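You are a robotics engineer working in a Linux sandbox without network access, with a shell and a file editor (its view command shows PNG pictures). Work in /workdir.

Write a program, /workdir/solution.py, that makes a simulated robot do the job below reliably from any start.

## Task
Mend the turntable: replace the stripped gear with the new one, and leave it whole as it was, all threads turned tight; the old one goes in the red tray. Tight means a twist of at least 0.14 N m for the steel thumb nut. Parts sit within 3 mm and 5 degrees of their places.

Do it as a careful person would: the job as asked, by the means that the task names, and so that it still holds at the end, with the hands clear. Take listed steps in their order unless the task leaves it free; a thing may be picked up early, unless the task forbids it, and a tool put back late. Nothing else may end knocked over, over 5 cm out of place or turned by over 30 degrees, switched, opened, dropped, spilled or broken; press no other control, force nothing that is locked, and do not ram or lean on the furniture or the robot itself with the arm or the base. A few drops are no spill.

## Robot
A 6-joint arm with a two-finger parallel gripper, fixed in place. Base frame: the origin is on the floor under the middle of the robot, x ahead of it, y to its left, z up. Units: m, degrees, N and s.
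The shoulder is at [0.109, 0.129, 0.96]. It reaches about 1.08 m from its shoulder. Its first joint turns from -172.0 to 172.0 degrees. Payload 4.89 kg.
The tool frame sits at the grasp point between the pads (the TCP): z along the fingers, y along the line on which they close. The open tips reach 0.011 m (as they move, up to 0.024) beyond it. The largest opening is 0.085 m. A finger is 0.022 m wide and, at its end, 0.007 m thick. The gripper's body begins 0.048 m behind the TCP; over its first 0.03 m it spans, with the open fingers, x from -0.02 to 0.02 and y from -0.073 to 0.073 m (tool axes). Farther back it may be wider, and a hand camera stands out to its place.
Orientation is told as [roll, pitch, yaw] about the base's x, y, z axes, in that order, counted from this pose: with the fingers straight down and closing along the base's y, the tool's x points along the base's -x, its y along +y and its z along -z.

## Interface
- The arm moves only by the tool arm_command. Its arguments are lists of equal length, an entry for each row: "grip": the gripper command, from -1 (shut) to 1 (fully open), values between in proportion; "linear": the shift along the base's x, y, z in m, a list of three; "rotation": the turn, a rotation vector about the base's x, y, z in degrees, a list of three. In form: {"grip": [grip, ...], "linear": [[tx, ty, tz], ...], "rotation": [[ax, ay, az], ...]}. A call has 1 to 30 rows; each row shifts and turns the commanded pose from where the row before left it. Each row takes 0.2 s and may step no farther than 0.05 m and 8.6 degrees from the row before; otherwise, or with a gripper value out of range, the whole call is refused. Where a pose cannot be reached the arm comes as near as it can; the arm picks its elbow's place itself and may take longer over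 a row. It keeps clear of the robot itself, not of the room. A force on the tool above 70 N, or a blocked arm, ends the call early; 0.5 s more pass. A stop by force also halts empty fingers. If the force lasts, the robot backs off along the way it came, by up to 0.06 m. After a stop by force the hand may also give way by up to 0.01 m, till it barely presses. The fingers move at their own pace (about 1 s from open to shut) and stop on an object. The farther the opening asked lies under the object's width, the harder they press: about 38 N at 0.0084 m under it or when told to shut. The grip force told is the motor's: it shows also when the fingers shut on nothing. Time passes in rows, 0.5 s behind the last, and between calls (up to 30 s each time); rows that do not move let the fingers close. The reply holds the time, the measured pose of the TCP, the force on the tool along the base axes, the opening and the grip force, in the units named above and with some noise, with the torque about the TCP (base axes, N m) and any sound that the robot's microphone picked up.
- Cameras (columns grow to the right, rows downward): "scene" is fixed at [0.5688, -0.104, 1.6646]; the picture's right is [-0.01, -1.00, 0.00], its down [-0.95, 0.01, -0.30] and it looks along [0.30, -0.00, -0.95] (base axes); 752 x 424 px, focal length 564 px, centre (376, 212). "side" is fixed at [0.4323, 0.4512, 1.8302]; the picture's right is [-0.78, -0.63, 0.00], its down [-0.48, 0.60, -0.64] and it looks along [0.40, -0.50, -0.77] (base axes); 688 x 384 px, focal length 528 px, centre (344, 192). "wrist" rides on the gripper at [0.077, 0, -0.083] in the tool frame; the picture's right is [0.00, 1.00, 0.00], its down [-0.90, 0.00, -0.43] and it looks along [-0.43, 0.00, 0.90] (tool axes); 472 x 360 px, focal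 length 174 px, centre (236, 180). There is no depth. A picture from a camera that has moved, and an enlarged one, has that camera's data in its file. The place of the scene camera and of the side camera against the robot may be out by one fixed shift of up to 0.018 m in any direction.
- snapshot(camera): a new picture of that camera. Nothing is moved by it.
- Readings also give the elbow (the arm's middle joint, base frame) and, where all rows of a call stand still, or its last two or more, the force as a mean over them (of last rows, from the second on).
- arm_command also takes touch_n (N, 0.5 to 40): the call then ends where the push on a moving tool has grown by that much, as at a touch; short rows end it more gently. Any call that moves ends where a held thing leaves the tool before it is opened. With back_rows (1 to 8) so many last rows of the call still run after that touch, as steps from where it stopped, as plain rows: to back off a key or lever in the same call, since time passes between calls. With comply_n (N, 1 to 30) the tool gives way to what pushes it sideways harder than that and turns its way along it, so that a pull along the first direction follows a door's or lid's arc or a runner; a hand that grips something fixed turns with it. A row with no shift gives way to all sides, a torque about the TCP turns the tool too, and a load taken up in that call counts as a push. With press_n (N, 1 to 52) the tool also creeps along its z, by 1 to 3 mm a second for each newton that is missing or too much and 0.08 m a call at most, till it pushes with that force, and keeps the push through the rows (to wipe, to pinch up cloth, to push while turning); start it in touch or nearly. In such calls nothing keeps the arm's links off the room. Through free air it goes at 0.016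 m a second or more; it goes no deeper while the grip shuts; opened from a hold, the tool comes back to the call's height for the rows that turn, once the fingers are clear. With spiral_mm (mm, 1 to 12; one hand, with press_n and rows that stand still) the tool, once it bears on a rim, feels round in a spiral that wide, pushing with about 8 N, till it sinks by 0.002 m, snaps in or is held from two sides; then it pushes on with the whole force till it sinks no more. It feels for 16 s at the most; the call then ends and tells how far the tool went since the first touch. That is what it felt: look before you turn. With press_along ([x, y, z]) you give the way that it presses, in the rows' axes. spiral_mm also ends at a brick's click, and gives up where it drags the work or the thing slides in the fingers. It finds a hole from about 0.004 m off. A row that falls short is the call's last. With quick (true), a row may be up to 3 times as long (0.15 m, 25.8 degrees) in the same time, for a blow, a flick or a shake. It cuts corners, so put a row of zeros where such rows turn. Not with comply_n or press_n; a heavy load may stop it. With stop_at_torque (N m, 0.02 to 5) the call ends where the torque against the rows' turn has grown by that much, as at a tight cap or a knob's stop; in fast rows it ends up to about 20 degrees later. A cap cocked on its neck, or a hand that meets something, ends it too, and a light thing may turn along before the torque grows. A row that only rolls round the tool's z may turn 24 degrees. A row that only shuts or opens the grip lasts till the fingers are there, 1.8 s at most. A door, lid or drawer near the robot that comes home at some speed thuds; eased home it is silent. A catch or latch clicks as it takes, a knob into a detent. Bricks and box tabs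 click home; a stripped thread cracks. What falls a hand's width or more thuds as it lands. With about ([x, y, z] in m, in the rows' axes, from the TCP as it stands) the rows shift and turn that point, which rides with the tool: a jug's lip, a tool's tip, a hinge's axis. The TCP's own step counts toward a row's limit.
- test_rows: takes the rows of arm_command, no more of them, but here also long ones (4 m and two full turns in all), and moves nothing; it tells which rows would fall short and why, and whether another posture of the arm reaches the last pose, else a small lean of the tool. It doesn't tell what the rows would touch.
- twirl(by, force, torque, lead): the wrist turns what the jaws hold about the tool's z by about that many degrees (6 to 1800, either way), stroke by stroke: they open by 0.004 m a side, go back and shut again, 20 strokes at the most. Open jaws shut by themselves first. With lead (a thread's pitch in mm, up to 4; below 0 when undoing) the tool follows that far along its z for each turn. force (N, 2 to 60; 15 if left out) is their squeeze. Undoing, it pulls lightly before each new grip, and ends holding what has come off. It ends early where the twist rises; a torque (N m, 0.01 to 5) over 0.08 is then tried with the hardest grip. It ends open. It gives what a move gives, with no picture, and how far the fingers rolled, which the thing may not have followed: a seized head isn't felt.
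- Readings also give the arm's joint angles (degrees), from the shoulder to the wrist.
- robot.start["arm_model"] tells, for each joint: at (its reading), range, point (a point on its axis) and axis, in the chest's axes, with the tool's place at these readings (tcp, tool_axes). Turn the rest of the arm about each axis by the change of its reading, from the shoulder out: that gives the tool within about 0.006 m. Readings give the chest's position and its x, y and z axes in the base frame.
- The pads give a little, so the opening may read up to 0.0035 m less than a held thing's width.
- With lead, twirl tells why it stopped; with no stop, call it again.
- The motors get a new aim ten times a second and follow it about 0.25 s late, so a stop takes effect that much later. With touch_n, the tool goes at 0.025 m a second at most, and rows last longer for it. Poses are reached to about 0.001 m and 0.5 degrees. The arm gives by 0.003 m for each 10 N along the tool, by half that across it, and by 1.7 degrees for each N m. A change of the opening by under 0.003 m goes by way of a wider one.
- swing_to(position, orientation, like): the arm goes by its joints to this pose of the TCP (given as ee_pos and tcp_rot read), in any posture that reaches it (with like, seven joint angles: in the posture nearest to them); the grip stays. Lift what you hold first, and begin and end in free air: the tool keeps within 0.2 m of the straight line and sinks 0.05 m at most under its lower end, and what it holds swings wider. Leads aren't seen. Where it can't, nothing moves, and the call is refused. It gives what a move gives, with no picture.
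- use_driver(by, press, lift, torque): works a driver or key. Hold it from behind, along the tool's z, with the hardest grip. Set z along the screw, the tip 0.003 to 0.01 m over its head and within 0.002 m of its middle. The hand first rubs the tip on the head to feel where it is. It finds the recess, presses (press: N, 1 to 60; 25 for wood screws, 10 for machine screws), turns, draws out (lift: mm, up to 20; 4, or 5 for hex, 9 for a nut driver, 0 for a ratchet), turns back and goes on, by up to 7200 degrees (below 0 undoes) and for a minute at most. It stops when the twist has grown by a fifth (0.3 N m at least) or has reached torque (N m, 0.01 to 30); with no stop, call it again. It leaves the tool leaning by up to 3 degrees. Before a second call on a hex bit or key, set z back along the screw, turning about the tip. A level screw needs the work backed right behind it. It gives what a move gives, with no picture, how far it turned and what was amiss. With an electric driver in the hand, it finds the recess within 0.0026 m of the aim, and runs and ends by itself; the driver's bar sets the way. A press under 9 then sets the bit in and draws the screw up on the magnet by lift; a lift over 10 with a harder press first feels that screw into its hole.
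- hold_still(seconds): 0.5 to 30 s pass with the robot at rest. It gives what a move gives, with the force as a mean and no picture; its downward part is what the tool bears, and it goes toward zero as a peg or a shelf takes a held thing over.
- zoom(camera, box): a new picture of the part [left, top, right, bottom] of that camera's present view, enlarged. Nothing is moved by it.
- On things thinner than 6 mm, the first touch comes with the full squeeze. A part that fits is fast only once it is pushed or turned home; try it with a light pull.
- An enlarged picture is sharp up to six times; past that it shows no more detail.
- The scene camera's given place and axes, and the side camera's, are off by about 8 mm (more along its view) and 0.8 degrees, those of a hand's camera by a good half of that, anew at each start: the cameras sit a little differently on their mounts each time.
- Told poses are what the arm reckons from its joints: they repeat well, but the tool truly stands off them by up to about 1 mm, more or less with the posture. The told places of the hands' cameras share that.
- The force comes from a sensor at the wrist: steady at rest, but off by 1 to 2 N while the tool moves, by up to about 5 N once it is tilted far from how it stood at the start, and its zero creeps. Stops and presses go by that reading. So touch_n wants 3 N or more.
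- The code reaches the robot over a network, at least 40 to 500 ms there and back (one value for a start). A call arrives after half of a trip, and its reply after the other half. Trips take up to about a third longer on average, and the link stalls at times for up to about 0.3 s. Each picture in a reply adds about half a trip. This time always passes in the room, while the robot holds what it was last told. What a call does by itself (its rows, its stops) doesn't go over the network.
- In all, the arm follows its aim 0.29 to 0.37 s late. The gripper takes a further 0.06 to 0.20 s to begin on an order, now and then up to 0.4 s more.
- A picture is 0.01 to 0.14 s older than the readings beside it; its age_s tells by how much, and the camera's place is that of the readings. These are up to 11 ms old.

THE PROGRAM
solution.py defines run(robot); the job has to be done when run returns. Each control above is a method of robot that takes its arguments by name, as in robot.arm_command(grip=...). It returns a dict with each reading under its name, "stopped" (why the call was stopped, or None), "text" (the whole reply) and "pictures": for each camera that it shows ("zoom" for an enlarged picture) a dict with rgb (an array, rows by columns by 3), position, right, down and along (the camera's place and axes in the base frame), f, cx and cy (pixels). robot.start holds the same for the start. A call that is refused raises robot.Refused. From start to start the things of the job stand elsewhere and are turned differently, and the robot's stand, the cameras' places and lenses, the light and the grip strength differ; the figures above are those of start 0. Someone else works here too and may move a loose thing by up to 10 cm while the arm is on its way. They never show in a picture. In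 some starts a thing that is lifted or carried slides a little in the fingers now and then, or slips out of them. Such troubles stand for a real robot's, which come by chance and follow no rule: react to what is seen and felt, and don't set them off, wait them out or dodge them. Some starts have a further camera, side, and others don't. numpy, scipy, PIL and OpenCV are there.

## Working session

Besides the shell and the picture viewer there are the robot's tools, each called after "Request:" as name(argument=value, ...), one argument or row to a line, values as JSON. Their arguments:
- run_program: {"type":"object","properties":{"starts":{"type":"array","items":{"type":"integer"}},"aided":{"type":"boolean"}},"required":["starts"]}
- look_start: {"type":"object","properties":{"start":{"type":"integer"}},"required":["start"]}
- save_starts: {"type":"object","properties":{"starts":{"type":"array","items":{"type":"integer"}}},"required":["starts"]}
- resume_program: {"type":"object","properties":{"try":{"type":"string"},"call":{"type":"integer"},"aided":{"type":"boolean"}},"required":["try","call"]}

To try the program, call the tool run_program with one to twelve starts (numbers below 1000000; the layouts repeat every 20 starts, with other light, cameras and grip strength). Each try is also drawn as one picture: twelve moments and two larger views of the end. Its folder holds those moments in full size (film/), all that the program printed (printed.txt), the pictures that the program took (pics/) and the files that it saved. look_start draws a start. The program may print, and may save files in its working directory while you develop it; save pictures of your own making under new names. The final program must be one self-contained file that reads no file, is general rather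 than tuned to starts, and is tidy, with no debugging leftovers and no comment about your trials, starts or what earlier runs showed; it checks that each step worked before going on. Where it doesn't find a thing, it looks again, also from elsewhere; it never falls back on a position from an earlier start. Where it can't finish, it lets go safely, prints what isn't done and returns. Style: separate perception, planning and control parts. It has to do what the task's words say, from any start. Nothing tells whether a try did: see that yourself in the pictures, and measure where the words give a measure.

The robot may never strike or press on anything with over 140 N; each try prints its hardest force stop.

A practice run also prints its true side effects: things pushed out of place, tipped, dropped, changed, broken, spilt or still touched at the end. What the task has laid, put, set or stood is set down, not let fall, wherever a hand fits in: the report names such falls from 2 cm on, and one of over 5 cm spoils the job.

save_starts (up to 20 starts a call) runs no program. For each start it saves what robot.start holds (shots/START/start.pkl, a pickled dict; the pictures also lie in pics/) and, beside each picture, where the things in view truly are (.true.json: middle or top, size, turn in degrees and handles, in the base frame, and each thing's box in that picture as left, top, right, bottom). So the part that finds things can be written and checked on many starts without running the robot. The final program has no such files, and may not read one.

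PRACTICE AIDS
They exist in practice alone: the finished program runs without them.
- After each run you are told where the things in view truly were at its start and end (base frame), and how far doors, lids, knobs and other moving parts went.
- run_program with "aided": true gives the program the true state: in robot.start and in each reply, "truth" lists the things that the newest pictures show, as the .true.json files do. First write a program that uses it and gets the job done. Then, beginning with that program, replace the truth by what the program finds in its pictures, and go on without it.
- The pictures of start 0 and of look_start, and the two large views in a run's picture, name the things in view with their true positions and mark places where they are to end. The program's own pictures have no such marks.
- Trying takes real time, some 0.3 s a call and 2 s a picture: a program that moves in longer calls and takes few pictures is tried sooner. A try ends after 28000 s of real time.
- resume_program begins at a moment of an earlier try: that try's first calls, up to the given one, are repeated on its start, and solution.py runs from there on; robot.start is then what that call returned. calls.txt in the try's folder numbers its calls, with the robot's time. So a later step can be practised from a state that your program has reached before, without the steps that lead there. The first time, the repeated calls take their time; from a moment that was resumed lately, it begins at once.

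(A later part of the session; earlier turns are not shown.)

```bash
cd /workdir; cat dev/src/0_head.py dev/src/1_*.py dev/src/2_*.py
```

```text
"""Mends the turntable: takes it apart, swaps the stripped gear, builds it up again.

Parts of this file:
  geometry    poses, and shapes made of prisms
  models      the turntable's parts, the things beside it, the hand
  perception  fits those shapes to the edges in pictures
  planning    free bench space, grasps and carrying paths
  control     moves of the arm, fitting by touch, turning nuts
  job         the order of work, its checks and its recoveries
"""
import contextlib
import functools
import itertools
import math
from dataclasses import dataclass

import cv2
import numpy as np
from scipy.ndimage import maximum_filter1d
from scipy.optimize import least_squares
from scipy.spatial.transform import Rotation

MM = 0.001
UP = np.array([0.0, 0.0, 1.0])


class Trouble(Exception):
    """A step cannot be finished."""


class Setback(Exception):
    """One attempt has failed; look again and try anew."""


# ---------------------------------------------------------------- geometry

def turn(axis, degrees):
    """The matrix of a turn about the axis 'x', 'y' or 'z'."""
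    return Rotation.from_euler(axis, degrees, degrees=True).as_matrix()


def turn_between(start, end):
    """The rotation vector, in degrees, that takes one set of axes to another."""
    return Rotation.from_matrix(end @ start.T).as_rotvec(degrees=True)


def wrap(angle, period=360.0):
    return (angle + period / 2) % period - period / 2


def unit(vector):
    return vector / np.maximum(np.linalg.norm(vector, axis=-1, keepdims=True), 1e-12)


def bearing(vector):
    return math.degrees(math.atan2(vector[1], vector[0]))


def apart(a, b):
    """The distance of two points as seen from above."""
    return math.hypot(a[0] - b[0], a[1] - b[1])


def angle_of(axes):
    return math.degrees(Rotation.from_matrix(axes).magnitude())


def at_height(point, z):
    return np.array([point[0], point[1], z])


class Pose:
    """A place and three axes (the matrix's columns)."""

    def __init__(self, at, axes=np.eye(3)):
        self.at = np.asarray(at, float)
        self.axes = np.asarray(axes, float)

    @staticmethod
    def upright(at, yaw):
        return Pose(at, turn('z', yaw))

    def __matmul__(self, other):
        return Pose(self.out(other.at), self.axes @ other.axes)

    def inverse(self):
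        return Pose(-self.at @ self.axes, self.axes.T)

    def out(self, points):
        """Points of this frame, in the frame outside it."""
        return np.asarray(points) @ self.axes.T + self.at

    def into(self, points):
        """Points of the frame outside, in this frame."""
        return (np.asarray(points) - self.at) @ self.axes

    def shifted(self, shift):
        return Pose(self.at + shift, self.axes)

    def moved(self, shift, spin):
        """Shifted, and turned by a rotation vector in degrees."""
        return Pose(self.at + shift, Rotation.from_rotvec(spin, degrees=True).as_matrix() @ self.axes)

    @property
    def yaw(self):
        return bearing(self.axes[:, 1]) - 90.0

    @property
    def tilt(self):
        return math.degrees(math.acos(np.clip(self.axes[2, 2], -1, 1)))


def circle(diameter, x=0.0, y=0.0):
    """A polygon, in mm, whose sides touch the circle at their middles."""
    sides = 4 * int(np.clip(diameter / 5 + 2, 3, 10))
    angles = (np.arange(sides) + 0.5) * 2 * np.pi / sides
    radius = diameter / 2 / math.cos(np.pi / sides)
    return np.column_stack([x + radius * np.cos(angles), y + radius * np.sin(angles)])


def box(length, width, x=0.0, y=0.0, corner=0.0):
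    """A rectangle, in mm; its corners are cut as if rounded with that radius."""
    a, b, cut = length / 2, width / 2, 0.586 * corner
    quarter = np.array([(a, b - cut), (a - cut, b)] if corner else [(a, b)])
    half = np.vstack([quarter, quarter[::-1] * (-1, 1)])
    return np.vstack([half, -half]) + (x, y)


@dataclass(frozen=True, eq=False)
class Prism:
    """A convex outline between two heights, in mm.

    A mark (a hole, a screw head, a rail) is only seen as lines on the faces named by 'low' and 'high'.
    """
    outline: np.ndarray
    low: float
    high: float
    mark: bool = False

    def moved(self, x, z):
        low, high = (None if level is None else level + z for level in (self.low, self.high))
        return Prism(self.outline + (x, 0.0), low, high, self.mark)


def mark(outline, low, high):
    return Prism(outline, low, high, mark=True)


class Shape:
    """A rigid thing made of prisms: its edges, what it hides and the room it takes."""

    CREASE, MARK, CONTOUR = range(3)

    def __init__(self, *prisms, spacing=3.0):
        self.prisms, self.hulls = prisms, []
        edges, planes = [], []
        for prism in prisms:
            sides = np.roll(prism.outline, -1, axis=0) - prism.outline
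            outward = np.column_stack([unit(sides)[:, 1], -unit(sides)[:, 0], np.zeros(len(sides))])
            edges += self._rim_edges(prism, sides, outward, spacing)
            if not prism.mark:
                edges += self._upright_edges(prism, outward, spacing)
                walls = np.column_stack([outward, np.sum(outward[:, :2] * prism.outline, axis=1) * MM])
                planes.append(np.vstack([walls, (0, 0, 1, prism.high * MM), (0, 0, -1, -prism.low * MM)]))
                self.hulls.append(np.array([(x, y, z) for x, y in prism.outline for z in (prism.low, prism.high)]) * MM)
        points, steps, self.face_a, self.face_b, self.kind = (np.array(column) for column in zip(*edges))
        self.points, self.steps = points * MM, steps * MM
        self.planes = np.vstack(planes)
        self.first_planes = np.cumsum([0] + [len(group) for group in planes[:-1]])
        self.corners = np.vstack(self.hulls)
        self.middle = (self.corners.min(0) + self.corners.max(0)) / 2
        self.size = np.ptp(self.corners, axis=0)
        self.radius = np.linalg.norm(self.corners - self.middle, axis=1).max()

    def _rim_edges(self, prism, sides, outward, spacing):
        edges = []
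        for start, side, normal in zip(prism.outline, sides, outward):
            count = max(1, round(np.linalg.norm(side) / spacing))
            for share, (z, cap) in itertools.product((np.arange(count) + 0.5) / count,
                                                     ((prism.low, -UP), (prism.high, UP))):
                if z is not None:
                    edges.append((np.r_[start + share * side, z], np.r_[side / count, 0.0], cap, normal,
                                  self.MARK if prism.mark else self.CREASE))
        return edges

    def _upright_edges(self, prism, outward, spacing):
        count = max(1, round((prism.high - prism.low) / spacing))
        step = (prism.high - prism.low) / count
        return [(np.r_[corner, prism.low + (k + 0.5) * step], UP * step, before, after, self.CONTOUR)
                for corner, before, after in zip(prism.outline, np.roll(outward, 1, axis=0), outward)
                for k in range(count)]

    def seen_from(self, eye):
        """The indices of the edge points that show from a point of the shape's frame."""
        rays = unit(eye - self.points)
        a, b = np.sum(rays * self.face_a, axis=1), np.sum(rays * self.face_b, axis=1)
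        facing = np.choose(self.kind, [(a > 0) | (b > 0.1), a > 0.25, a * b < 0])
        facing = np.flatnonzero(facing)
        return facing[~self.hides(self.points[facing], eye)]

    def hides(self, points, eye):
        """Whether the shape lies between each point and the eye."""
        normals = self.planes[:, :3].T
        outside = points @ normals - self.planes[:, 3] + 0.3 * MM
        climb = (eye - points) @ normals
        crossing = -outside / np.where(np.abs(climb) < 1e-12, 1e-12, climb)
        inward = climb < -1e-12
        enter = np.maximum.reduceat(np.where(inward, crossing, 0.0), self.first_planes, axis=1)
        leave = np.minimum.reduceat(np.where(inward, 1.0, crossing), self.first_planes, axis=1)
        return np.any(np.maximum(enter, 0.0) < leave, axis=1)

    def gap_to(self, points):
        """About how far each point lies outside the shape; below zero inside."""
        outside = points @ self.planes[:, :3].T - self.planes[:, 3]
        return np.maximum.reduceat(outside, self.first_planes, axis=1).min(axis=1)

    def lowest(self, pose):
        return pose.out(self.corners)[:, 2].min()

    def highest(self, pose):
        return pose.out(self.corners)[:, 2].max()



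# ---------------------------------------------------------------- models
# Outlines are in mm. A thing's origin lies under its middle; the base's x points to the deck's end.

def rounds(*tiers):
    """Discs on one axis, each given as (diameter, low, high)."""
    return [Prism(circle(diameter), low, high) for diameter, low, high in tiers]


def corners(x, y):
    return itertools.product((-x, x), (-y, y))


@dataclass(frozen=True, eq=False)
class Thing:
    name: str
    shape: Shape
    period: float = 0.0         # the turn about its z after which it looks the same; 0 if it is round
    blur: float = 0.6 * MM      # detail finer than this (teeth, knurls) is not in the shape
    tilts: tuple = (0,)         # how it may lie after a fall
    two_sided: bool = False     # the same either way up

    @property
    def long(self):
        return self.shape.size[0] > 2 * self.shape.size[1]

    @property
    def least_share(self):
        """How many of its edges have to show for it to count as seen; teeth make edges ragged."""
        return 0.33 if self.blur >= TEETH else 0.42


@dataclass(frozen=True, eq=False)
class Part(Thing):
    seat: Pose = None           # its place on the base
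    entry: float = 0.0          # how far over the seat it is clear of pins and sockets
    width: float = 0.0          # across the band where it is gripped
    band: tuple = (0.0, 0.0)    # the heights over its foot between which it is gripped
    lying: float = 90.0         # its tilt when it lies on its side


def make_part(name, prisms, along, level, entry, width, band, **more):
    return Part(name, Shape(*prisms), seat=Pose(np.array([along, 0, level]) * MM), entry=entry * MM,
                width=width * MM, band=(band[0] * MM, band[1] * MM), **more)


SHAFT, STUD, BLACK_PIN, BRASS_PIN, SOCKET = 37.4, 92.5, 3.4, -25.6, -49.6
TEETH = 1.0 * MM
THREAD_LENGTH, THREAD_PITCH = 6 * MM, 1 * MM

DECK = make_part('deck', [Prism(box(136, 30, corner=3), 0, 10.5), mark(circle(8.2), 0, 10),
                          mark(box(134, 16.6), None, 11.5), *[mark(box(135, 1.4, 0, y), None, 14) for y in (-5, 5)]],
                 SHAFT, 64, entry=11, width=30, band=(0, 11), period=180, tilts=(0, 14, 28, 180))
DISC = make_part('index disc', rounds((49, 0, 8)) + [mark(circle(8.1), 0, 8)],
                 SHAFT, 56, entry=19, width=49, band=(0, 8), blur=TEETH, tilts=(0, 18, 90), two_sided=True)
MOTOR = make_part('motor', rounds((11, 0, 8), (23.5, 27, 50)) + [
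    Prism(box(16, 16), 11, 19), Prism(box(28, 28, corner=3.5), 19, 27), mark(circle(6), None, 50)],
    SOCKET, 31, entry=20, width=24, band=(28, 50), period=90, lying=95, tilts=(0, 35, 75, 95, 115, 180))
NUTS = [make_part(name, rounds((22, 0, 11)) + [mark(circle(6.3), 0, 11)],
                  along, 50, entry=12, width=22, band=(0, 11), blur=0.8 * MM, tilts=(0, 25, 90), two_sided=True)
        for name, along in (('thumb nut at the deck', STUD), ('thumb nut at the motor', -STUD))]
PLATE = make_part('bearing plate', [Prism(box(211, 56, corner=5), 0, 8)] + [mark(outline, 0, 8) for outline in (
    circle(6.5, STUD + 0.5), circle(6.5, 0.5 - STUD), circle(5.5, BLACK_PIN + 0.5), circle(5.5, BRASS_PIN + 0.5),
    circle(12.5, SHAFT + 0.5), box(16.5, 16.5, SOCKET + 0.5), box(35, 12, -10.5, 16), box(35, 12, -10.5, -16),
    box(16, 34, 67))],
    -0.5, 42, entry=33, width=56, band=(0, 8), period=360, tilts=(0, 12, 24))
BRASS_GEAR = make_part('brass gear', rounds((15, 0, 10), (36.3, 10, 18), (11, 18, 19)) + [mark(circle(5), 0, 19)],
                       BRASS_PIN, 21, entry=28, width=35, band=(10, 18), blur=TEETH, tilts=(0, 20, 40, 90, 160, 180))
BLACK_GEAR = make_part('black gear', rounds((15, 0, 9.5), (45, 9.5, 17), (12, 17, 28)) + [mark(circle(5), 0, 28)],
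                       BLACK_PIN, 12, entry=37, width=43, band=(9, 17), blur=TEETH, tilts=(0, 18, 33, 90, 145, 180))
OLD_GEAR, NEW_GEAR = (
    make_part(name, rounds((54, 0, 8), (12, 8, 43), (8, 43, 60)),
              SHAFT, 12, entry=22, width=12, band=(15, 44), blur=TEETH, lying=113, tilts=(0, 14, 28, 113))
    for name in ('stripped gear', 'new gear'))

TAKING_APART = [DECK, DISC, MOTOR, *NUTS, PLATE, BRASS_GEAR, BLACK_GEAR, OLD_GEAR]
BUILDING_UP = [NEW_GEAR, BLACK_GEAR, BRASS_GEAR, PLATE, *NUTS, MOTOR, DISC, DECK]

BASE = Thing('turntable', Shape(
    Prism(box(226, 90, corner=5), 0, 9.7),
    *[mark(circle(6, x, y), None, 10.3) for x, y in corners(104.4, 36.1)],
    *[Prism(circle(diameter, x), low, high) for x, diameter, low, high in (
        (STUD, 13.3, 9, 42), (-STUD, 13.3, 9, 42), (STUD, 5.2, 42, 60), (-STUD, 5.2, 42, 60),
        (BLACK_PIN, 4, 9, 48), (BRASS_PIN, 4, 9, 48), (BRASS_PIN, 9, 9, 21), (SHAFT, 4, 9, 32))]), period=180)
REST = Thing('motor rest', Shape(Prism(box(48, 48, corner=3.5), 0, 21), mark(circle(21.8), None, 21)), period=90)
TRAY = Thing('red tray', Shape(
    Prism(box(103, 103, corner=6), 0, 4),
    *[Prism(box(*size, x, y), 4, 29.5) for size, x, y in (
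        ((3, 100), 53.5, 0), ((3, 100), -53.5, 0), ((100, 3), 0, 53.5), ((100, 3), 0, -53.5))], spacing=5), period=90)
BENCH_HEIGHT = 0.75         # of a usual table; the first look starts from it, and a touch measures it
MOTOR_IN_REST, TRAY_FLOOR = 2 * MM, 4 * MM
MOTOR_CAP = Thing('motor cap', Shape(*rounds((23.5, -4, 0)), mark(circle(6), None, 0), spacing=1))

TURNTABLE_OUTLINE = Thing('turntable', Shape(
    BASE.shape.prisms[0],
    *[part.shape.prisms[index].moved(*part.seat.at[[0, 2]] / MM)
      for part, index in ((PLATE, 0), (DECK, 0), (DISC, 0), (MOTOR, 1), (NUTS[1], 0))], spacing=6), period=360)


@functools.lru_cache(maxsize=None)
def assembly(parts):
    """The base with these parts on their seats, as one thing."""
    prisms = [prism.moved(*part.seat.at[[0, 2]] / MM) for part in parts for prism in part.shape.prisms]
    return Thing('turntable', Shape(*BASE.shape.prisms, *prisms), period=360)


def turned_like(thing, pose, former):
    """The same pose of a symmetric thing, named so that it is as upright and as like its former one as can be."""
    if thing.two_sided and pose.tilt > 90:
        pose = pose @ Pose(UP * thing.shape.size[2], turn('x', 180))
    spun = [pose @ Pose.upright(np.zeros(3), spin) for spin in np.arange(0, 360, thing.period or 2)]
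    return min(spun, key=lambda option: angle_of(option.axes @ former.axes.T))


FINGERS_DOWN = np.diag([-1.0, 1.0, -1.0])
FULL_OPENING = 85 * MM
PAD_HALF = 11 * MM
CAMERA_MOUNT = Pose((0.077, 0, -0.083), turn('y', -25.5) @ turn('z', 90))


def tip_reach(width):
    """How far the finger tips reach beyond the TCP at this opening."""
    return math.sqrt(0.0575 ** 2 - (width / 2 - 0.0055) ** 2) - 0.0326


def hand(width):
    """The gripper with its camera, in the tool frame."""
    return _hand(round(width / MM))


@functools.lru_cache(maxsize=None)
def _hand(width):
    half, tip = width / 2, tip_reach(width * MM) / MM
    links = ((22, half, half + 7.5, tip - 38, tip), (20, half + 7, half + 15, tip - 50, tip - 14),
             (38, half + 4, half + 30, -60, tip - 38))
    fingers = [Prism(box(wide, outer - inner, 0, side * (inner + outer) / 2), low, high)
               for side in (-1, 1) for wide, inner, outer, low, high in links]
    return Shape(*fingers, Prism(box(40, 146), -78, -60), Prism(box(40, 60), -78, -48),
                 Prism(circle(84), -200, -78), spacing=7)


CAMERA_BODY = CAMERA_MOUNT.out(Shape(Prism(box(50, 50), -30, 4), spacing=10).points)

UPPER_ARM_AND_FOREARM, WRIST_ASIDE, WRIST_LINK, WRIST_TO_TCP, WRIST_RADIUS = 0.817, 0.134, 0.1, 0.242, 0.06
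```

```bash
cd /workdir; cat dev/src/3_*.py
```

```text
# ---------------------------------------------------------------- perception

FAINT_CONTRAST = 0.08
DIRECTIONS = 8

# How far a fit may shift (m) along and turn (rad) about x, y and z.
ON_A_LEVEL = np.array([0.02, 0.02, 0.0, 0.0, 0.0, 0.2])
UPRIGHT = np.array([0.02, 0.02, 0.02, 0.0, 0.0, 0.2])
ANY_WAY = np.array([0.02, 0.02, 0.02, 0.2, 0.2, 0.2])
BETWEEN_PADS = np.array([0.005, 0.001, 0.02, 0.0, 0.2, 0.0])


class View:
    """A picture with its camera; 'screens' are the (shape, pose) pairs that may hide things in it."""

    def __init__(self, picture, camera=None, screens=()):
        self.rgb, self.f = picture['rgb'], picture['f']
        self.centre = np.array([picture['cx'], picture['cy']]) - 0.5
        self.camera = camera or told_camera(picture)
        self.screens = list(screens)
        self.heeded = np.ones(self.rgb.shape[:2], np.uint8)
        self._slopes, self._nearness = {}, {}

    def project(self, points):
        local = self.camera.into(points)
        return self.centre + self.f * local[..., :2] / np.maximum(local[..., 2:], 1e-3)

    def point_at(self, pixel, z):
        """What a pixel shows, if it lies at that height."""
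        ray = self.camera.axes @ np.r_[(pixel - self.centre) / self.f, 1.0]
        return self.camera.at + ray * (z - self.camera.at[2]) / min(ray[2], -0.05)

    def frames(self, pixels, border=2):
        return np.all((pixels > border) & (pixels < np.array(self.rgb.shape[1::-1]) - 1 - border), axis=-1)

    def pixel_size(self, point):
        return max(self.camera.into(point)[2], 0.02) / self.f

    def sigma(self, length, point):
        """A length at that point in pixels, in coarse steps so that results can be shared."""
        return 2 ** (round(2 * math.log2(max(length / self.pixel_size(point), 0.7))) / 2)

    def covered_by(self, screens):
        """The mask of the pixels that show any of these shapes."""
        height, width = self.rgb.shape[:2]
        pixels = np.mgrid[1.5:width:4, 1.5:height:4].T
        rays = np.dstack([(pixels - self.centre) / self.f, np.ones(pixels.shape[:2])])
        far = self.camera.out(2.0 * rays.reshape(-1, 3))
        hidden = np.any([shape.hides(pose.into(far), pose.into(self.camera.at)) for shape, pose in screens], axis=0)
        mask = cv2.dilate(hidden.reshape(pixels.shape[:2]).astype(np.uint8), np.ones((3, 3)))
        return cv2.resize(mask, (width, height), interpolation=cv2.INTER_NEAREST) > 0

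    def overlook(self, known):
        """Leaves out the hand, and the edges that known things account for."""
        self.heeded[self.covered_by(self.screens)] = 0
        for shape, pose in known:
            radius = max(2, round(1.8 * MM / self.pixel_size(pose.at)))
            for pixel in self.trace(shape, pose, known)[1]:
                cv2.circle(self.heeded, np.rint(pixel).astype(int), radius, 0, -1)
        self._slopes, self._nearness = {}, {}
        return self

    def slopes(self, sigma):
        """The structure tensor (xx, xy, yy) of the log colours, scaled to the contrast of a step."""
        if sigma not in self._slopes:
            shades = cv2.GaussianBlur(np.log(self.rgb.astype(np.float32) + 20), (0, 0), sigma)
            shades = 2 * shades - shades.mean(axis=2, keepdims=True)
            scale = math.sqrt(2 * np.pi * (sigma ** 2 + 0.8)) / 8
            x, y = (cv2.Sobel(shades, cv2.CV_32F, dx, 1 - dx, scale=scale) for dx in (1, 0))
            self._slopes[sigma] = np.dstack([(a * b).mean(axis=2) * self.heeded for a, b in ((x, x), (x, y), (y, y))])
        return self._slopes[sigma]

    def nearness(self, sigma, spread):
        """For each direction and pixel: how much more like such an edge it is nearby than all around."""
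        if (sigma, spread) not in self._nearness:
            disc = cv2.getStructuringElement(cv2.MORPH_ELLIPSE, (2 * int(spread / 2) + 1,) * 2)
            maps = []
            for angle in np.arange(DIRECTIONS) * np.pi / DIRECTIONS:
                _, quality = edge_quality(self.slopes(sigma), math.cos(angle), math.sin(angle))
                near = cv2.GaussianBlur(cv2.dilate(quality, disc), (0, 0), spread / 2)
                maps.append(near - cv2.blur(near, (int(12 * spread),) * 2))
            self._nearness[sigma, spread] = np.array(maps)
        return self._nearness[sigma, spread]

    def trace(self, shape, pose, screens):
        """The shape's edge points that show here: their places, their pixels, and normals in the picture."""
        chosen = shape.seen_from(pose.into(self.camera.at))
        chosen = chosen[self.frames(self.project(pose.out(shape.points[chosen])))]
        for screen, place in screens:
            chosen = chosen[~screen.hides(place.into(pose.out(shape.points[chosen])), place.into(self.camera.at))]
        points = pose.out(shape.points[chosen])
        pixels = self.project(points)
        along = self.project(points + shape.steps[chosen] @ pose.axes.T) - pixels
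        long_enough = np.linalg.norm(along, axis=1) * self.pixel_size(pose.at) > 0.35 * np.linalg.norm(
            shape.steps[chosen], axis=1)
        normals = unit(along)[:, ::-1] * (1, -1)
        return points[long_enough], pixels[long_enough], normals[long_enough]

    def match(self, thing, pose, screens, reach):
        """The edges in the picture that lie across from the thing's own, within reach."""
        points, pixels, normals = self.trace(thing.shape, pose, [*self.screens, *screens])
        middle = pose.out(thing.shape.middle)
        local = self.camera.into(points)
        sizes = local[:, 2:] / self.f
        across = np.column_stack([normals, -np.sum(normals * local[:, :2], axis=1) / local[:, 2]]) @ self.camera.axes.T
        count = math.ceil(reach / self.pixel_size(middle)) + 2
        offsets = np.arange(-count, count + 1)
        line = (pixels[:, None] + offsets[:, None] * normals[:, None]).astype(np.float32)
        slopes = self.slopes(self.sigma(thing.blur, middle))
        slopes = cv2.remap(slopes, line, None, cv2.INTER_LINEAR) if len(line) else np.zeros((0, len(offsets), 3))
        strength, quality = edge_quality(slopes, normals[:, :1], normals[:, 1:])
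        before, here, after = strength[:, :-2], strength[:, 1:-1], strength[:, 2:]
        peak = (here > before) & (here >= after)
        fine = np.where(peak, (after - before) / np.maximum(4 * here - 2 * before - 2 * after, 1e-12), 0.0)
        return Matches(np.hstack([across, np.cross(points - middle, across)]),
                       (offsets[1:-1] + fine) * sizes, quality[:, 1:-1] * peak, sizes)


def told_camera(picture):
    return Pose(picture['position'], np.column_stack([picture[key] for key in ('right', 'down', 'along')]))


def edge_quality(slopes, x, y):
    """The contrast across the normal (x, y), and from 0 to 1 how surely an edge with that normal is there."""
    xx, xy, yy = slopes[..., 0], slopes[..., 1], slopes[..., 2]
    across = np.maximum(x * x * xx + 2 * x * y * xy + y * y * yy, 0)
    total = xx + yy + 1e-9
    return np.sqrt(across), (across / total) ** 3 * across / (across + FAINT_CONTRAST ** 2)


@dataclass
class Matches:
    """For each edge point: how it moves with the pose, and the offsets and qualities of edges near it."""
    rates: np.ndarray
    offsets: np.ndarray
    qualities: np.ndarray
    pixel_sizes: np.ndarray

    def likeness(self, step, spread):
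        spread = np.maximum(spread, 0.6 * self.pixel_sizes)
        miss = self.offsets - (self.rates @ step)[:, None]
        return self.qualities * np.exp(-0.5 * (miss / spread) ** 2)


@dataclass
class Sighting:
    pose: Pose
    share: float    # of the edges that should show, how many do
    count: int      # how many edge points should show, in a view

    @property
    def evidence(self):
        return (self.share - 0.25) * math.sqrt(self.count)


def best_of(sightings):
    return max(sightings, key=lambda sighting: sighting.evidence)


def distinct(thing, sightings):
    """The first of the sightings at each place."""
    middles = [sighting.pose.out(thing.shape.middle) for sighting in sightings]
    return [sighting for index, sighting in enumerate(sightings)
            if all(apart(middles[index], earlier) > 20 * MM for earlier in middles[:index])]


def surroundings(thing, pose, margin):
    """Points that span the thing and a margin round it."""
    return np.vstack([pose.out(thing.shape.corners) + shift for shift in grid(margin, margin)])


def judge(thing, pose, views, screens=()):
    """How well the pictures bear out that the thing is at this pose."""
    matches = [view.match(thing, pose, screens, 2 * MM) for view in views]
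    likeness = np.concatenate([match.likeness(np.zeros(6), 0.7 * MM).max(axis=1) for match in matches])
    return Sighting(pose, likeness.sum() / (len(likeness) + 1), len(likeness) // len(views))


def fit(thing, pose, views, screens=(), slack=ANY_WAY, reach=4 * MM):
    """Draws the pose on to the edges within reach."""
    stiffness = np.diag(1 / np.maximum(slack, 1e-7) ** 2)
    if not thing.period:
        stiffness[3:, 3:] += 1e6 * np.outer(pose.axes[:, 2], pose.axes[:, 2])
    for spread in np.geomspace(reach / 2, 0.5 * MM, 5):
        matches = [view.match(thing, pose, screens, 3 * spread) for view in views]
        step = np.zeros(6)
        for _ in range(5):
            left, right = stiffness * (8 * spread) ** 2, np.zeros(6)
            for match in matches:
                pull = match.likeness(step, spread) * match.qualities
                pull /= pull.sum(axis=1, keepdims=True) + 0.15
                left = left + (match.rates.T * pull.sum(axis=1)) @ match.rates
                right = right + match.rates.T @ np.sum(pull * match.offsets, axis=1)
            step = np.linalg.solve(left, right)
        middle = pose.out(thing.shape.middle) + step[:3]
        axes = Rotation.from_rotvec(step[3:]).as_matrix() @ pose.axes
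        pose = Pose(middle - axes @ thing.shape.middle, axes)
    return judge(thing, pose, views, screens)


def grid(half_side, step, rises=(0.0,)):
    ticks = step * np.arange(-round(half_side / step), round(half_side / step) + 1)
    return np.array(list(itertools.product(ticks, ticks, rises)))


def slide(thing, guess, shifts, views, step):
    """Tries the guessed pose with each of the shifts: the best score, and its pose."""
    middle = guess.out(thing.shape.middle)
    score, weight = np.zeros(len(shifts)), 0
    for view in views:
        points, _, normals = view.trace(thing.shape, guess, ())
        every = max(1, round(len(points) / 60))
        points, normals = points[::every], normals[::every]
        maps = view.nearness(view.sigma(thing.blur, middle), view.sigma(step, middle))
        way = np.rint(np.arctan2(normals[:, 1], normals[:, 0]) / np.pi * DIRECTIONS).astype(int) % DIRECTIONS
        x, y, z = (view.camera.into(points).T.astype(np.float32)[:, None]
                   + (shifts @ view.camera.axes).T.astype(np.float32)[..., None])
        column, row = ((view.f * side / z + float(centre) + 0.5).clip(0, size - 1).astype(np.int32)
                       for side, centre, size in zip((x, y), view.centre, maps.shape[:0:-1]))
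        score += every * maps[way, row, column].sum(axis=1)
        weight += every * len(points)
    return score.max() / math.sqrt(weight + 20), guess.shifted(shifts[score.argmax()])


def attitudes(thing, tilts, step):
    """The ways that the thing can be turned with these tilts, about a step apart at its rim."""
    angle = math.degrees(1.5 * step / thing.shape.radius)
    for tilt in tilts:
        tilted = tilt % 180 != 0
        if thing.long:
            leans = [turn('y', tilt), turn('y', -tilt), turn('x', tilt), turn('x', -tilt)][:4 if tilted else 1]
            span, count = thing.period, thing.period / angle
        else:
            leans, span = [turn('y', tilt)], 360 if tilted else thing.period
            count = span / angle * (math.sin(math.radians(tilt)) if tilted else 1)
        for yaw, lean in itertools.product(np.linspace(0, span, max(1, round(count)), endpoint=False), leans):
            yield turn('z', yaw) @ lean


def search(thing, views, patches, tilts=(0,), screens=(), slack=ANY_WAY, step=3 * MM, tries=12):
    """The likeliest sightings of a thing, best first.

    Each patch is (middle on the bench, half its side, the heights over it at which the thing may rest).
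    """
    proposals = []
    for middle, half_side, rises in patches:
        shifts = grid(half_side, step, rises)
        for axes in attitudes(thing, tilts, step):
            origin = Pose(np.zeros(3), axes)
            guess = Pose(middle - at_height(origin.out(thing.shape.middle), thing.shape.lowest(origin)), axes)
            proposals.append(slide(thing, guess, shifts, views, step))
    chosen = []
    for _, pose in sorted(proposals, key=lambda proposal: -proposal[0]):
        alike = [other for other in chosen
                 if np.linalg.norm((other.at - pose.at) + (other.axes - pose.axes) @ thing.shape.middle) < 4 * step]
        if len(alike) < 4 and len(chosen) < tries:
            chosen.append(pose)
    sightings = [fit(thing, pose, views, screens, slack, 3 * step) for pose in chosen]
    return sorted(sightings, key=lambda sighting: -sighting.evidence)


def look_up(thing, pose, view, screens):
    """The best sighting of a thing near a pose, at that pose's height."""
    _, nearby = slide(thing, pose, grid(18 * MM, 2 * MM), [view], 2 * MM)
    return best_of(fit(thing, guess, [view], screens, ON_A_LEVEL) for guess in (pose, nearby))


def check_grip(part, grip, view):
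    """Whether a held part has slid from its pose in the tool frame, and the pose that it has now."""
    _, lower = slide(part, grip, np.outer(np.arange(-4, 25, 1.5) * MM, UP), [view], 1.5 * MM)
    sighting = best_of(fit(part, guess, [view], slack=BETWEEN_PADS) for guess in (grip, lower))
    if sighting.share < 0.7 * part.least_share:
        return True, grip
    before, after = grip.out(part.shape.corners), sighting.pose.out(part.shape.corners)
    across_view = np.linalg.norm(np.cross(after - before, unit(before - view.camera.at)), axis=1)
    return (True, sighting.pose) if across_view.mean() > 1.8 * MM else (False, grip)


def red_spots(view):
    """The middles, in pixels, of the red blobs in a picture."""
    red, green, blue = np.log(cv2.GaussianBlur(view.rgb.astype(np.float32), (0, 0), 1.0) + 10).transpose(2, 0, 1)
    redness = red - green - np.abs(green - blue)
    _, _, stats, middles = cv2.connectedComponentsWithStats((redness > 0.35).astype(np.uint8))
    return middles[1:][stats[1:, cv2.CC_STAT_AREA] >= 8]


def spot_turntable(view):
    """Sightings of the whole turntable in one picture, best first; each red blob is tried as the motor's cap."""
    cap, proposals = MOTOR.seat.out(UP * MOTOR.shape.size[2]), []
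    for pixel in red_spots(view):
        spot = view.point_at(pixel, BENCH_HEIGHT + cap[2])
        deeper = view.point_at(pixel, BENCH_HEIGHT + cap[2] - 1.0) - spot
        shifts = np.vstack([grid(12 * MM, 3 * MM) + depth * deeper for depth in np.linspace(-0.06, 0.06, 5)])
        guesses = [Pose.upright(spot - turn('z', yaw) @ cap, yaw) for yaw in range(0, 360, 5)]
        proposals.append(max((slide(TURNTABLE_OUTLINE, guess, shifts, [view], 3 * MM) for guess in guesses),
                             key=lambda proposal: proposal[0]))
    best = sorted(proposals, key=lambda proposal: -proposal[0])[:5]
    return sorted((fit(TURNTABLE_OUTLINE, pose, [view], slack=ON_A_LEVEL, reach=6 * MM) for _, pose in best),
                  key=lambda sighting: -sighting.evidence)


def solve_mount(shots, mount, cap, known_height=None):
    """How the camera sits on the hand, from pictures of the motor's cap taken from all round.

    Each shot is (picture, tool pose). Gives the mount, the cap's middle and the remaining error.
    """
    def mount_of(values):
        return mount @ Pose(values[:3], Rotation.from_rotvec(values[3:6]).as_matrix())

    def errors(values, seen):
        views = [View(picture, tool @ mount_of(values)) for picture, tool, _ in seen]
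        misses = [(view.project(values[6:]) - pixel) * view.pixel_size(cap) for view, (*_, pixel) in zip(views, seen)]
        height = 0.0 if known_height is None else values[8] - known_height
        return np.r_[np.ravel(misses) / (0.1 * MM), values[:3] / (5 * MM), values[3:6] / 0.008, height / (0.1 * MM)]

    values = np.r_[np.zeros(6), cap]
    for half_side in (22 * MM, 4 * MM):
        seen = []
        for picture, tool in shots:
            view = View(picture, tool @ mount_of(values))
            _, guess = slide(MOTOR_CAP, Pose(values[6:]), grid(half_side, MM, (-8 * MM, 0, 8 * MM)), [view], MM)
            sighting = fit(MOTOR_CAP, guess, [view], slack=UPRIGHT, reach=2 * MM)
            if sighting.share > 0.5:
                seen.append((picture, tool, view.project(sighting.pose.at)))
        if len(seen) < 5:
            return mount, cap, math.inf
        values = least_squares(errors, values, args=(seen,), x_scale=MM, loss='soft_l1', f_scale=2).x
    return mount_of(values), values[6:], np.abs(errors(values, seen)[:-7]).max() * 0.1 * MM


def bare_bench(view, base):
    """The mask of the pixels that have the colour of the bench round the base."""
    shades = np.log(cv2.GaussianBlur(view.rgb.astype(np.float32), (0, 0), 1.0) + 10)
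    colour = np.dstack([shades[..., 0] - shades[..., 1], shades[..., 1] - shades[..., 2], shades[..., 1]])
    ring = view.project(base.out(Shape(Prism(box(290, 170), 0, 1), spacing=10).points))
    column, row = np.rint(ring[view.frames(ring)]).astype(int).T
    hand_shows = view.covered_by(view.screens)
    usual = np.median(colour[row, column][~hand_shows[row, column]], axis=0)
    return (np.linalg.norm((colour - usual) / (0.11, 0.15, 0.7), axis=2) < 1) & ~hand_shows
```

```bash
cd /workdir; cat dev/src/4_*.py
```

```text
# ---------------------------------------------------------------- planning

MAP_CELLS = 1100
FINGER_SPARE = 14 * MM      # how much wider than the part the fingers open
TIP_GAP = 1.3 * MM          # how far the finger tips stay off what lies under the gripped band
HOVER = 125 * MM            # the TCP's height over the bench for a close look
CARRY_GAP, CARRY_FLOOR = 14 * MM, 20 * MM
MOST_LEAN, MOST_PITCH = 62.0, 25.0
SEARCH_RADIUS = 120 * MM


class Bench:
    """What is where on the bench, and height maps of it with cells of 1 mm."""

    def __init__(self, base):
        self.z = base.at[2]
        self.corner = base.at[:2] - MAP_CELLS * MM / 2
        self.poses = {BASE: base}
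        self.mounted = list(TAKING_APART)
        self.missing = {}       # the things that are off the map, with their last known poses
        self.reserved = {}
        self.unknown = np.zeros((MAP_CELLS, MAP_CELLS), np.float32)

    def pose_of(self, thing):
        return self.poses[BASE] @ thing.seat if thing in self.mounted else self.poses.get(thing)

    def model(self, thing):
        """What to look for: the base shows with all that is mounted on it."""
        return assembly(tuple(self.mounted)) if thing is BASE else thing

    def solids(self, without=None):
        things = self.poses if without is BASE else (*self.poses, *self.mounted)
        return [(thing.shape, self.pose_of(thing)) for thing in things if thing is not without]

    def lacks(self, thing):
        return thing in self.missing or self.pose_of(thing) is None

    def strike_off(self, thing):
        """Takes a thing off the map; the base keeps its last pose there, since the seats depend on it."""
        self.missing[thing] = self.pose_of(thing)
        self.mounted = [part for part in self.mounted if part is not thing]
        if thing is not BASE:
            self.poses.pop(thing, None)

    def enter(self, thing, pose):
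        """Puts a thing on the map: squarely on its seat, its stud or its floor, if it is that near to it."""
        self.missing.pop(thing, None)
        if isinstance(thing, Part) and self._is_seated(thing, pose):
            self.mounted.append(thing)
        elif thing in NUTS and self.stud_under(pose) is not None:
            self.poses[thing] = Pose.upright(at_height(self.stud_under(pose).at, pose.at[2]), pose.yaw)
        elif self.stands(thing, pose) or not isinstance(thing, Part):
            self.poses[thing] = Pose.upright(at_height(pose.at, self._floor(thing, pose.at)), pose.yaw)
        else:
            self.poses[thing] = pose

    def _is_seated(self, part, pose):
        off = (self.poses[BASE] @ part.seat).inverse() @ pose
        askew = part.long and max(abs(wrap(off.yaw, part.period)), off.tilt) > 2.5
        return np.linalg.norm(off.at) < 2.5 * MM and off.tilt < 5 and not askew

    def stud_under(self, pose):
        """The seat of the stud that a nut at this pose sits on; None if it sits on neither."""
        for seat in (self.poses[BASE] @ nut.seat for nut in NUTS):
            if apart(seat.at, pose.at) < 2.5 * MM and abs(seat.at[2] - pose.at[2]) < 9 * MM and pose.tilt < 12:
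                return seat
        return None

    def _floor(self, thing, point):
        if isinstance(thing, Part) and TRAY in self.poses and np.abs(self.poses[TRAY].into(point)[:2]).max() < 52 * MM:
            return self.z + TRAY_FLOOR
        if thing is MOTOR and REST in self.poses and apart(point, self.poses[REST].at) < 8 * MM:
            return self.z + MOTOR_IN_REST
        return self.z

    def stands(self, thing, pose):
        """Whether it is upright on the bench, in the tray or in its rest."""
        return pose.tilt < (3 if thing.long else 8) and abs(pose.at[2] - self._floor(thing, pose.at)) < 3 * MM

    def block(self, point, radius):
        """Notes that something unknown lies there."""
        cv2.circle(self.unknown, self.cells(point).tolist(), round(radius / MM), 30 * MM, -1)

    def set_height(self, z):
        self.poses = {thing: pose.shifted(UP * (z - self.z)) for thing, pose in self.poses.items()}
        self.z = z

    def cells(self, points):
        return np.rint((points[..., :2] - self.corner) / MM).astype(np.int32).clip(0, MAP_CELLS - 1)

    def height(self, relief, points):
        """The height that a map gives under each point."""
        cells = self.cells(points)
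        return self.z + relief[cells[..., 1], cells[..., 0]]

    def relief(self, solids, margin):
        relief = np.zeros_like(self.unknown)
        for hull in sorted((pose.out(hull) for shape, pose in solids for hull in shape.hulls),
                           key=lambda hull: hull[:, 2].max()):
            cv2.fillConvexPoly(relief, cv2.convexHull(self.cells(hull)), hull[:, 2].max() - self.z)
        return widened(relief, margin)

    def map_unknown(self, views):
        """Maps how high other things may stand: space is free where bare bench shows through it."""
        ticks, levels = np.arange(2.5, MAP_CELLS, 5) * MM, np.arange(0, 0.26, 0.015)
        z, y, x = np.meshgrid(levels + self.z, ticks + self.corner[1], ticks + self.corner[0], indexing='ij')
        free = np.zeros(z.shape, bool)
        for view in views:
            bare = bare_bench(view, self.poses[BASE])
            bare |= view.covered_by(self.solids()) & ~view.covered_by(view.screens)
            pixels = view.project(np.stack([x, y, z], axis=-1))
            framed = view.frames(pixels)
            column, row = np.rint(pixels[framed]).astype(int).T
            free[framed] |= bare[row, column]
        free[-1] = True
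        heights = cv2.morphologyEx(levels[free.argmax(axis=0)].astype(np.float32), cv2.MORPH_OPEN, np.ones((2, 2)))
        self.unknown = cv2.resize(heights, self.unknown.shape, interpolation=cv2.INTER_NEAREST)

    def patches(self, thing, centre, radius, half_side=30 * MM):
        """Squares of the bench round a place, each with the heights at which the thing may rest there."""
        relief = self.relief(self.solids(thing), half_side)
        for shift in grid(radius, 2 * half_side):
            middle = at_height(centre + shift, self.z)
            if np.linalg.norm(shift) <= radius + half_side / 2:
                top = self.height(relief, middle) - self.z
                yield middle, half_side, np.linspace(0, top, math.ceil(top / (9 * MM)) + 1)

    def has_room_for(self, thing, pose):
        """Whether the thing could be there, without being inside the bench or another thing."""
        points = pose.out(thing.shape.points)
        inside = points[:, 2] < self.z - 5 * MM
        for shape, place in self.solids(thing):
            inside |= shape.gap_to(place.into(points)) < 0.8 * MM
        return inside.mean() < 0.45


def widened(relief, margin):
    return cv2.dilate(relief, cv2.getStructuringElement(cv2.MORPH_ELLIPSE, (2 * round(margin / MM) + 1,) * 2))


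class Reach:
    """Which tool poses the arm can take."""

    def __init__(self, start):
        self.shoulder = np.add(start['chest position'], start['arm_model']['point'][0])

    def heading(self, point):
        """The first joint's angle that brings the wrist to a point."""
        distance = max(apart(point, self.shoulder), WRIST_ASIDE)
        return bearing(point - self.shoulder) - math.degrees(math.asin(WRIST_ASIDE / distance))

    def wrist(self, tool):
        """The middles of the three wrist joints, from the tool back; None if the pose is out of reach."""
        last = tool.out(-UP * WRIST_TO_TCP)
        aside = turn('z', self.heading(last))[:, 1]
        link = unit(np.cross(tool.axes[:, 2], aside))
        joints = np.array([last, last - WRIST_LINK * link, last - WRIST_LINK * link - WRIST_ASIDE * aside])
        stretch = np.linalg.norm(joints[2] - self.shoulder)
        untwisted = -tool.axes[:, 0] @ link > math.cos(math.radians(166))
        return joints if 0.25 < stretch < UPPER_ARM_AND_FOREARM - 6 * MM and untwisted else None

    def twist_and_lean(self, tool):
        """A tool's axes as a turn about the upright, within the last joint's range, and a lean after it."""
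        axis = np.cross(-UP, tool.axes[:, 2])
        lean = unit(axis) * math.acos(np.clip(-tool.axes[2, 2], -1, 1))
        yaw = Pose(tool.at, Rotation.from_rotvec(-lean).as_matrix() @ tool.axes).yaw
        heading = self.heading(tool.at)
        return heading + wrap(yaw - heading), lean


def lean_of(tool):
    return 180.0 - tool.tilt


def fingers_down(at, yaw):
    return Pose(at, turn('z', yaw) @ FINGERS_DOWN)


@dataclass
class Transfer:
    """A way to move a part: where the tool takes it, how it sits in the hand, where it is to end."""
    pick: Pose
    grip: Pose
    target: Pose


class Planner:
    """Plans for moving one thing among all the others as they stand now."""

    def __init__(self, bench, reach, thing=None):
        self.bench, self.reach, self.thing = bench, reach, thing
        self.tight = bench.relief(bench.solids(thing), 2 * MM)
        self.roomy = widened(self.tight, 10 * MM)
        self.usual_yaw = bench.poses[BASE].yaw + 180.0

    def depth(self, relief, points):
        """How far the points would have to rise to be clear of a height map."""
        return np.max(self.bench.height(relief, points) - points[:, 2])

    def awkwardness(self, tool, width, caution=100):
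        """A cost of the hand being there, infinite if it cannot be; 'caution' weighs being in unknown space."""
        joints = self.reach.wrist(tool)
        if joints is None or self.reach.wrist(Pose(at_height(tool.at, self.bench.z + HOVER), tool.axes)) is None:
            return math.inf
        fingers = tool.out(finger_points(width))
        bulk = np.vstack([tool.out(CAMERA_BODY), joints - UP * WRIST_RADIUS])
        if self.depth(self.tight, fingers) > -0.5 * MM or self.depth(self.roomy, bulk) > -4 * MM:
            return math.inf
        points = np.vstack([fingers, bulk])
        in_unknown = np.clip(self.bench.height(self.bench.unknown, points) - points[:, 2], 0, 30 * MM) / (30 * MM)
        near_things = self.bench.height(self.roomy, fingers) > fingers[:, 2]
        yaw, _ = self.reach.twist_and_lean(tool)
        return (caution * in_unknown.mean() + 30 * near_things.mean() + lean_of(tool) / 10
                + abs(wrap(yaw - self.usual_yaw)) / 60)

    def grasps(self, pose, most_pitch):
        """The (cost, tool pose) of the ways to grip the part where it is, cheapest first."""
        part, options = self.thing, []
        if part.long:
            frames = [pose.axes @ turn('z', spin) for spin in (0, 180)]
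        else:
            level = turn('z', bearing(pose.axes[:, 2]) if pose.tilt > 1 else self.usual_yaw) @ turn('y', pose.tilt)
            frames = [level @ turn('z', spin) for spin in range(0, 360, 15 if pose.tilt < 45 or pose.tilt > 135 else 180)]
        for frame, pitch in itertools.product(frames, range(-180, 180, 5)):
            axes = frame @ turn('y', pitch) @ FINGERS_DOWN
            if abs(pitch) <= most_pitch and -axes[2, 2] > math.cos(math.radians(MOST_LEAN)):
                tool = self._grasp(pose, axes, pitch)
                cost = math.inf if tool is None else self.awkwardness(tool, part.width) + abs(pitch) / 4
                if cost < math.inf:
                    options.append((cost, tool))
        return sorted(options, key=lambda option: option[0])

    def _grasp(self, pose, axes, pitch):
        """The tool with these axes, as deep round the part's band as there is room; None if it hardly holds."""
        part, (low, high) = self.thing, self.thing.band
        cos, sin = math.cos(math.radians(pitch)), math.sin(math.radians(pitch))
        beyond = TIP_GAP + PAD_HALF * (abs(cos) + abs(sin))
        level = low + beyond if cos > 0.3 else high - beyond if cos < -0.3 else (low + high) / 2
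        tip = tip_reach(part.width)
        tool = Pose(pose.out(UP * level) - axes[:, 2] * (tip - PAD_HALF), axes)
        tool = tool.shifted(UP * max(0.0, self.depth(self.tight, tool.out(finger_points(part.width))) + MM))
        x, _, z = tool.into(pose.out(np.outer(np.arange(low, high, 0.5 * MM), UP))).T
        between_pads = (np.abs(x) < PAD_HALF) & (z < tip) & (z > tip - 35 * MM)
        return tool if between_pads.sum() * 0.5 * MM >= 4 * MM else None

    def transfer(self, pose, targets, most_pitch):
        """The cheapest way from a pose to one of the (cost, pose) targets; None if there is none."""
        best, least = None, math.inf
        for cost, pick in self.grasps(pose, most_pitch):
            grip = pick.inverse() @ pose
            extra, target = self.best_target(grip, targets, least - cost)
            if target is not None:
                best, least = Transfer(pick, grip, target), cost + extra
        return best

    def best_target(self, grip, targets, limit=math.inf):
        """The cost and the pose of the cheapest target for a part held so; no pose if none is under the limit."""
        best = None
        for cost, target in targets:
            tool = target @ grip.inverse()
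            if cost < limit and lean_of(tool) <= MOST_LEAN:
                cost += self.awkwardness(tool, self.thing.width)
                if cost < limit:
                    best, limit = target, cost
        return limit, best

    def turnings(self, place, period):
        """A place turned about the upright by all multiples of the period, with a cost for the turn."""
        turns = sorted(wrap(np.arange(0, 360, period or 15)), key=abs)
        return [(abs(angle) / 45, Pose(place.at, turn('z', angle) @ place.axes)) for angle in turns]

    def free_spots(self, size, near):
        """Bare places in reach for a rectangle that lies along the base, nearest first."""
        bench, base = self.bench, self.bench.poses[BASE]
        others = [(part.shape, pose) for part, pose in bench.reserved.items() if part is not self.thing]
        taken = np.maximum.reduce([self.roomy, bench.relief(others, 12 * MM), widened(bench.unknown, 22 * MM)])
        along, across = (np.linspace(-side / 2, side / 2, math.ceil(side / (8 * MM)) + 1) for side in size)
        footprint = np.array(list(itertools.product(along, across, [0.0]))) @ base.axes.T
        spots = at_height(base.at, bench.z) + grid(0.42, 10 * MM) @ base.axes.T
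        spots = spots[np.all(bench.height(taken, spots[:, None] + footprint) <= bench.z + MM, axis=1)]
        spots = [spot for spot in spots if self.reach.wrist(fingers_down(spot + UP * 0.17, self.usual_yaw)) is not None]
        return sorted(spots, key=lambda spot: apart(spot, near))

    def parking_place(self, near):
        """An upright place on the bench with room for the part and the fingers round it."""
        spots = self.free_spots(self.thing.shape.size[:2] + (10 * MM, 50 * MM), near)
        if not spots:
            raise Trouble(f'there is no free place on the bench for the {self.thing.name}')
        return Pose(spots[0], self.bench.poses[BASE].axes)

    def righting(self, pose):
        """A transfer that brings a part that is not upright, or not to be gripped squarely, a step nearer to it."""
        part = self.thing
        if pose.tilt < 45:
            place = self.parking_place(pose.at)
            return self.transfer(pose, self.turnings(place, 180 if part.long else 0), MOST_LEAN)
        if part.long:
            return None
        spots = self._scattered(self.free_spots((2 * part.shape.radius + 40 * MM,) * 2, pose.at))
        return self._turn_over(pose, spots) or self._lay_ready(pose, spots)

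    def _turn_over(self, pose, spots):
        tilt = 0.0 if pose.tilt < 135 else self.thing.lying
        return self.transfer(pose, [(apart(spot, pose.at) * 10, self._resting(spot, yaw, tilt, pose))
                                    for spot in spots for yaw in range(0, 360, 30)], 180)

    def _lay_ready(self, pose, spots):
        """Moves the part, lying as it is, to where the hand has room to turn it over."""
        tilt = self.thing.lying if pose.tilt < 135 else 180.0
        for spot, yaw in itertools.product(spots, (90, -90, 60, -60, 120, -120)):
            target = self._resting(spot, yaw, tilt, pose)
            if self._turn_over(target, spots):
                transfer = self.transfer(pose, self.turnings(target, 0 if tilt == 180 else 360), 180)
                if transfer:
                    return transfer
        return None

    def _resting(self, spot, yaw, tilt, pose):
        """The part on the bench, tilted toward the yaw, and turned about its own axis as it is in 'pose'."""
        own = (turn('z', bearing(pose.axes[:, 2])) @ turn('y', pose.tilt)).T @ pose.axes
        origin = Pose(np.zeros(3), turn('z', yaw) @ turn('y', tilt) @ own)
        shape = self.thing.shape
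        return origin.shifted(spot - at_height(origin.out(shape.middle), shape.lowest(origin)))

    @staticmethod
    def _scattered(spots, spacing=50 * MM, most=10):
        chosen = []
        for spot in spots:
            if len(chosen) < most and all(apart(spot, other) > spacing for other in chosen):
                chosen.append(spot)
        return chosen

    def search_places(self, near):
        """The middles of the stretches of bench in which to search, nearest first."""
        bench = self.bench
        places = sorted(at_height(near, bench.z) + grid(0.54, 1.5 * SEARCH_RADIUS), key=lambda place: apart(place, near))
        return [place for place in places
                if np.mean(bench.height(bench.unknown, place + grid(0.09, 0.01)) <= bench.z) > 0.15][:12]

    def viewpoints(self, points, height, count):
        """Tool poses, turned well apart, from which the hand's camera sees the points."""
        middle = at_height(points.mean(axis=0), self.bench.z + height)
        inward = unit(at_height(self.reach.shoulder - middle, 0))
        options = []
        for yaw, back in itertools.product(self.usual_yaw + np.arange(0, 360, 30), np.arange(0, 0.2, 0.03)):
            tool = fingers_down(middle + back * inward, yaw)
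            hidden = hand(8 * MM).hides(tool.into(points), CAMERA_MOUNT.at).mean()
            options.append((self.awkwardness(tool, 8 * MM, caution=5000) + 100 * back + 12 * hidden, yaw, tool))
        chosen = []
        for cost, yaw, tool in sorted(options, key=lambda option: option[0]):
            if cost < math.inf and all(abs(wrap(yaw - tool.yaw)) > 75 for tool in chosen):
                chosen.append(tool)
        return chosen[:count]

    def route(self, start, end, points):
        """Tool poses from one to another that keep the points, which ride with the tool, over everything."""
        (yaw, lean), (end_yaw, end_lean) = self.reach.twist_and_lean(start), self.reach.twist_and_lean(end)
        turning = abs(end_yaw - yaw) + math.degrees(np.linalg.norm(end_lean - lean))
        count = math.ceil(max(apart(start.at, end.at) / (22 * MM), turning / 8.2, 1))
        poses = [Pose(start.at + share * (end.at - start.at),
                      Rotation.from_rotvec(lean + share * (end_lean - lean)).as_matrix()
                      @ turn('z', yaw + share * (end_yaw - yaw)) @ FINGERS_DOWN)
                 for share in np.linspace(0, 1, count + 1)]
        others = np.clip(self.bench.unknown, CARRY_FLOOR, 45 * MM)
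        relief = widened(np.maximum(self.tight, others), 12 * MM)
        least = [pose.at[2] + self.depth(relief, pose.out(points)) + CARRY_GAP for pose in poses]
        least = maximum_filter1d(least, 3)
        heights = np.minimum(np.maximum.accumulate(least), np.maximum.accumulate(least[::-1])[::-1])
        return [Pose(at_height(pose.at, max(pose.at[2], z)), pose.axes) for pose, z in zip(poses, heights)]


@functools.lru_cache(maxsize=None)
def finger_points(width):
    """Points of the gripper, both shut on a part this wide and open round it."""
    return np.vstack([hand(width).points, hand(min(width + FINGER_SPARE, FULL_OPENING)).points])
```

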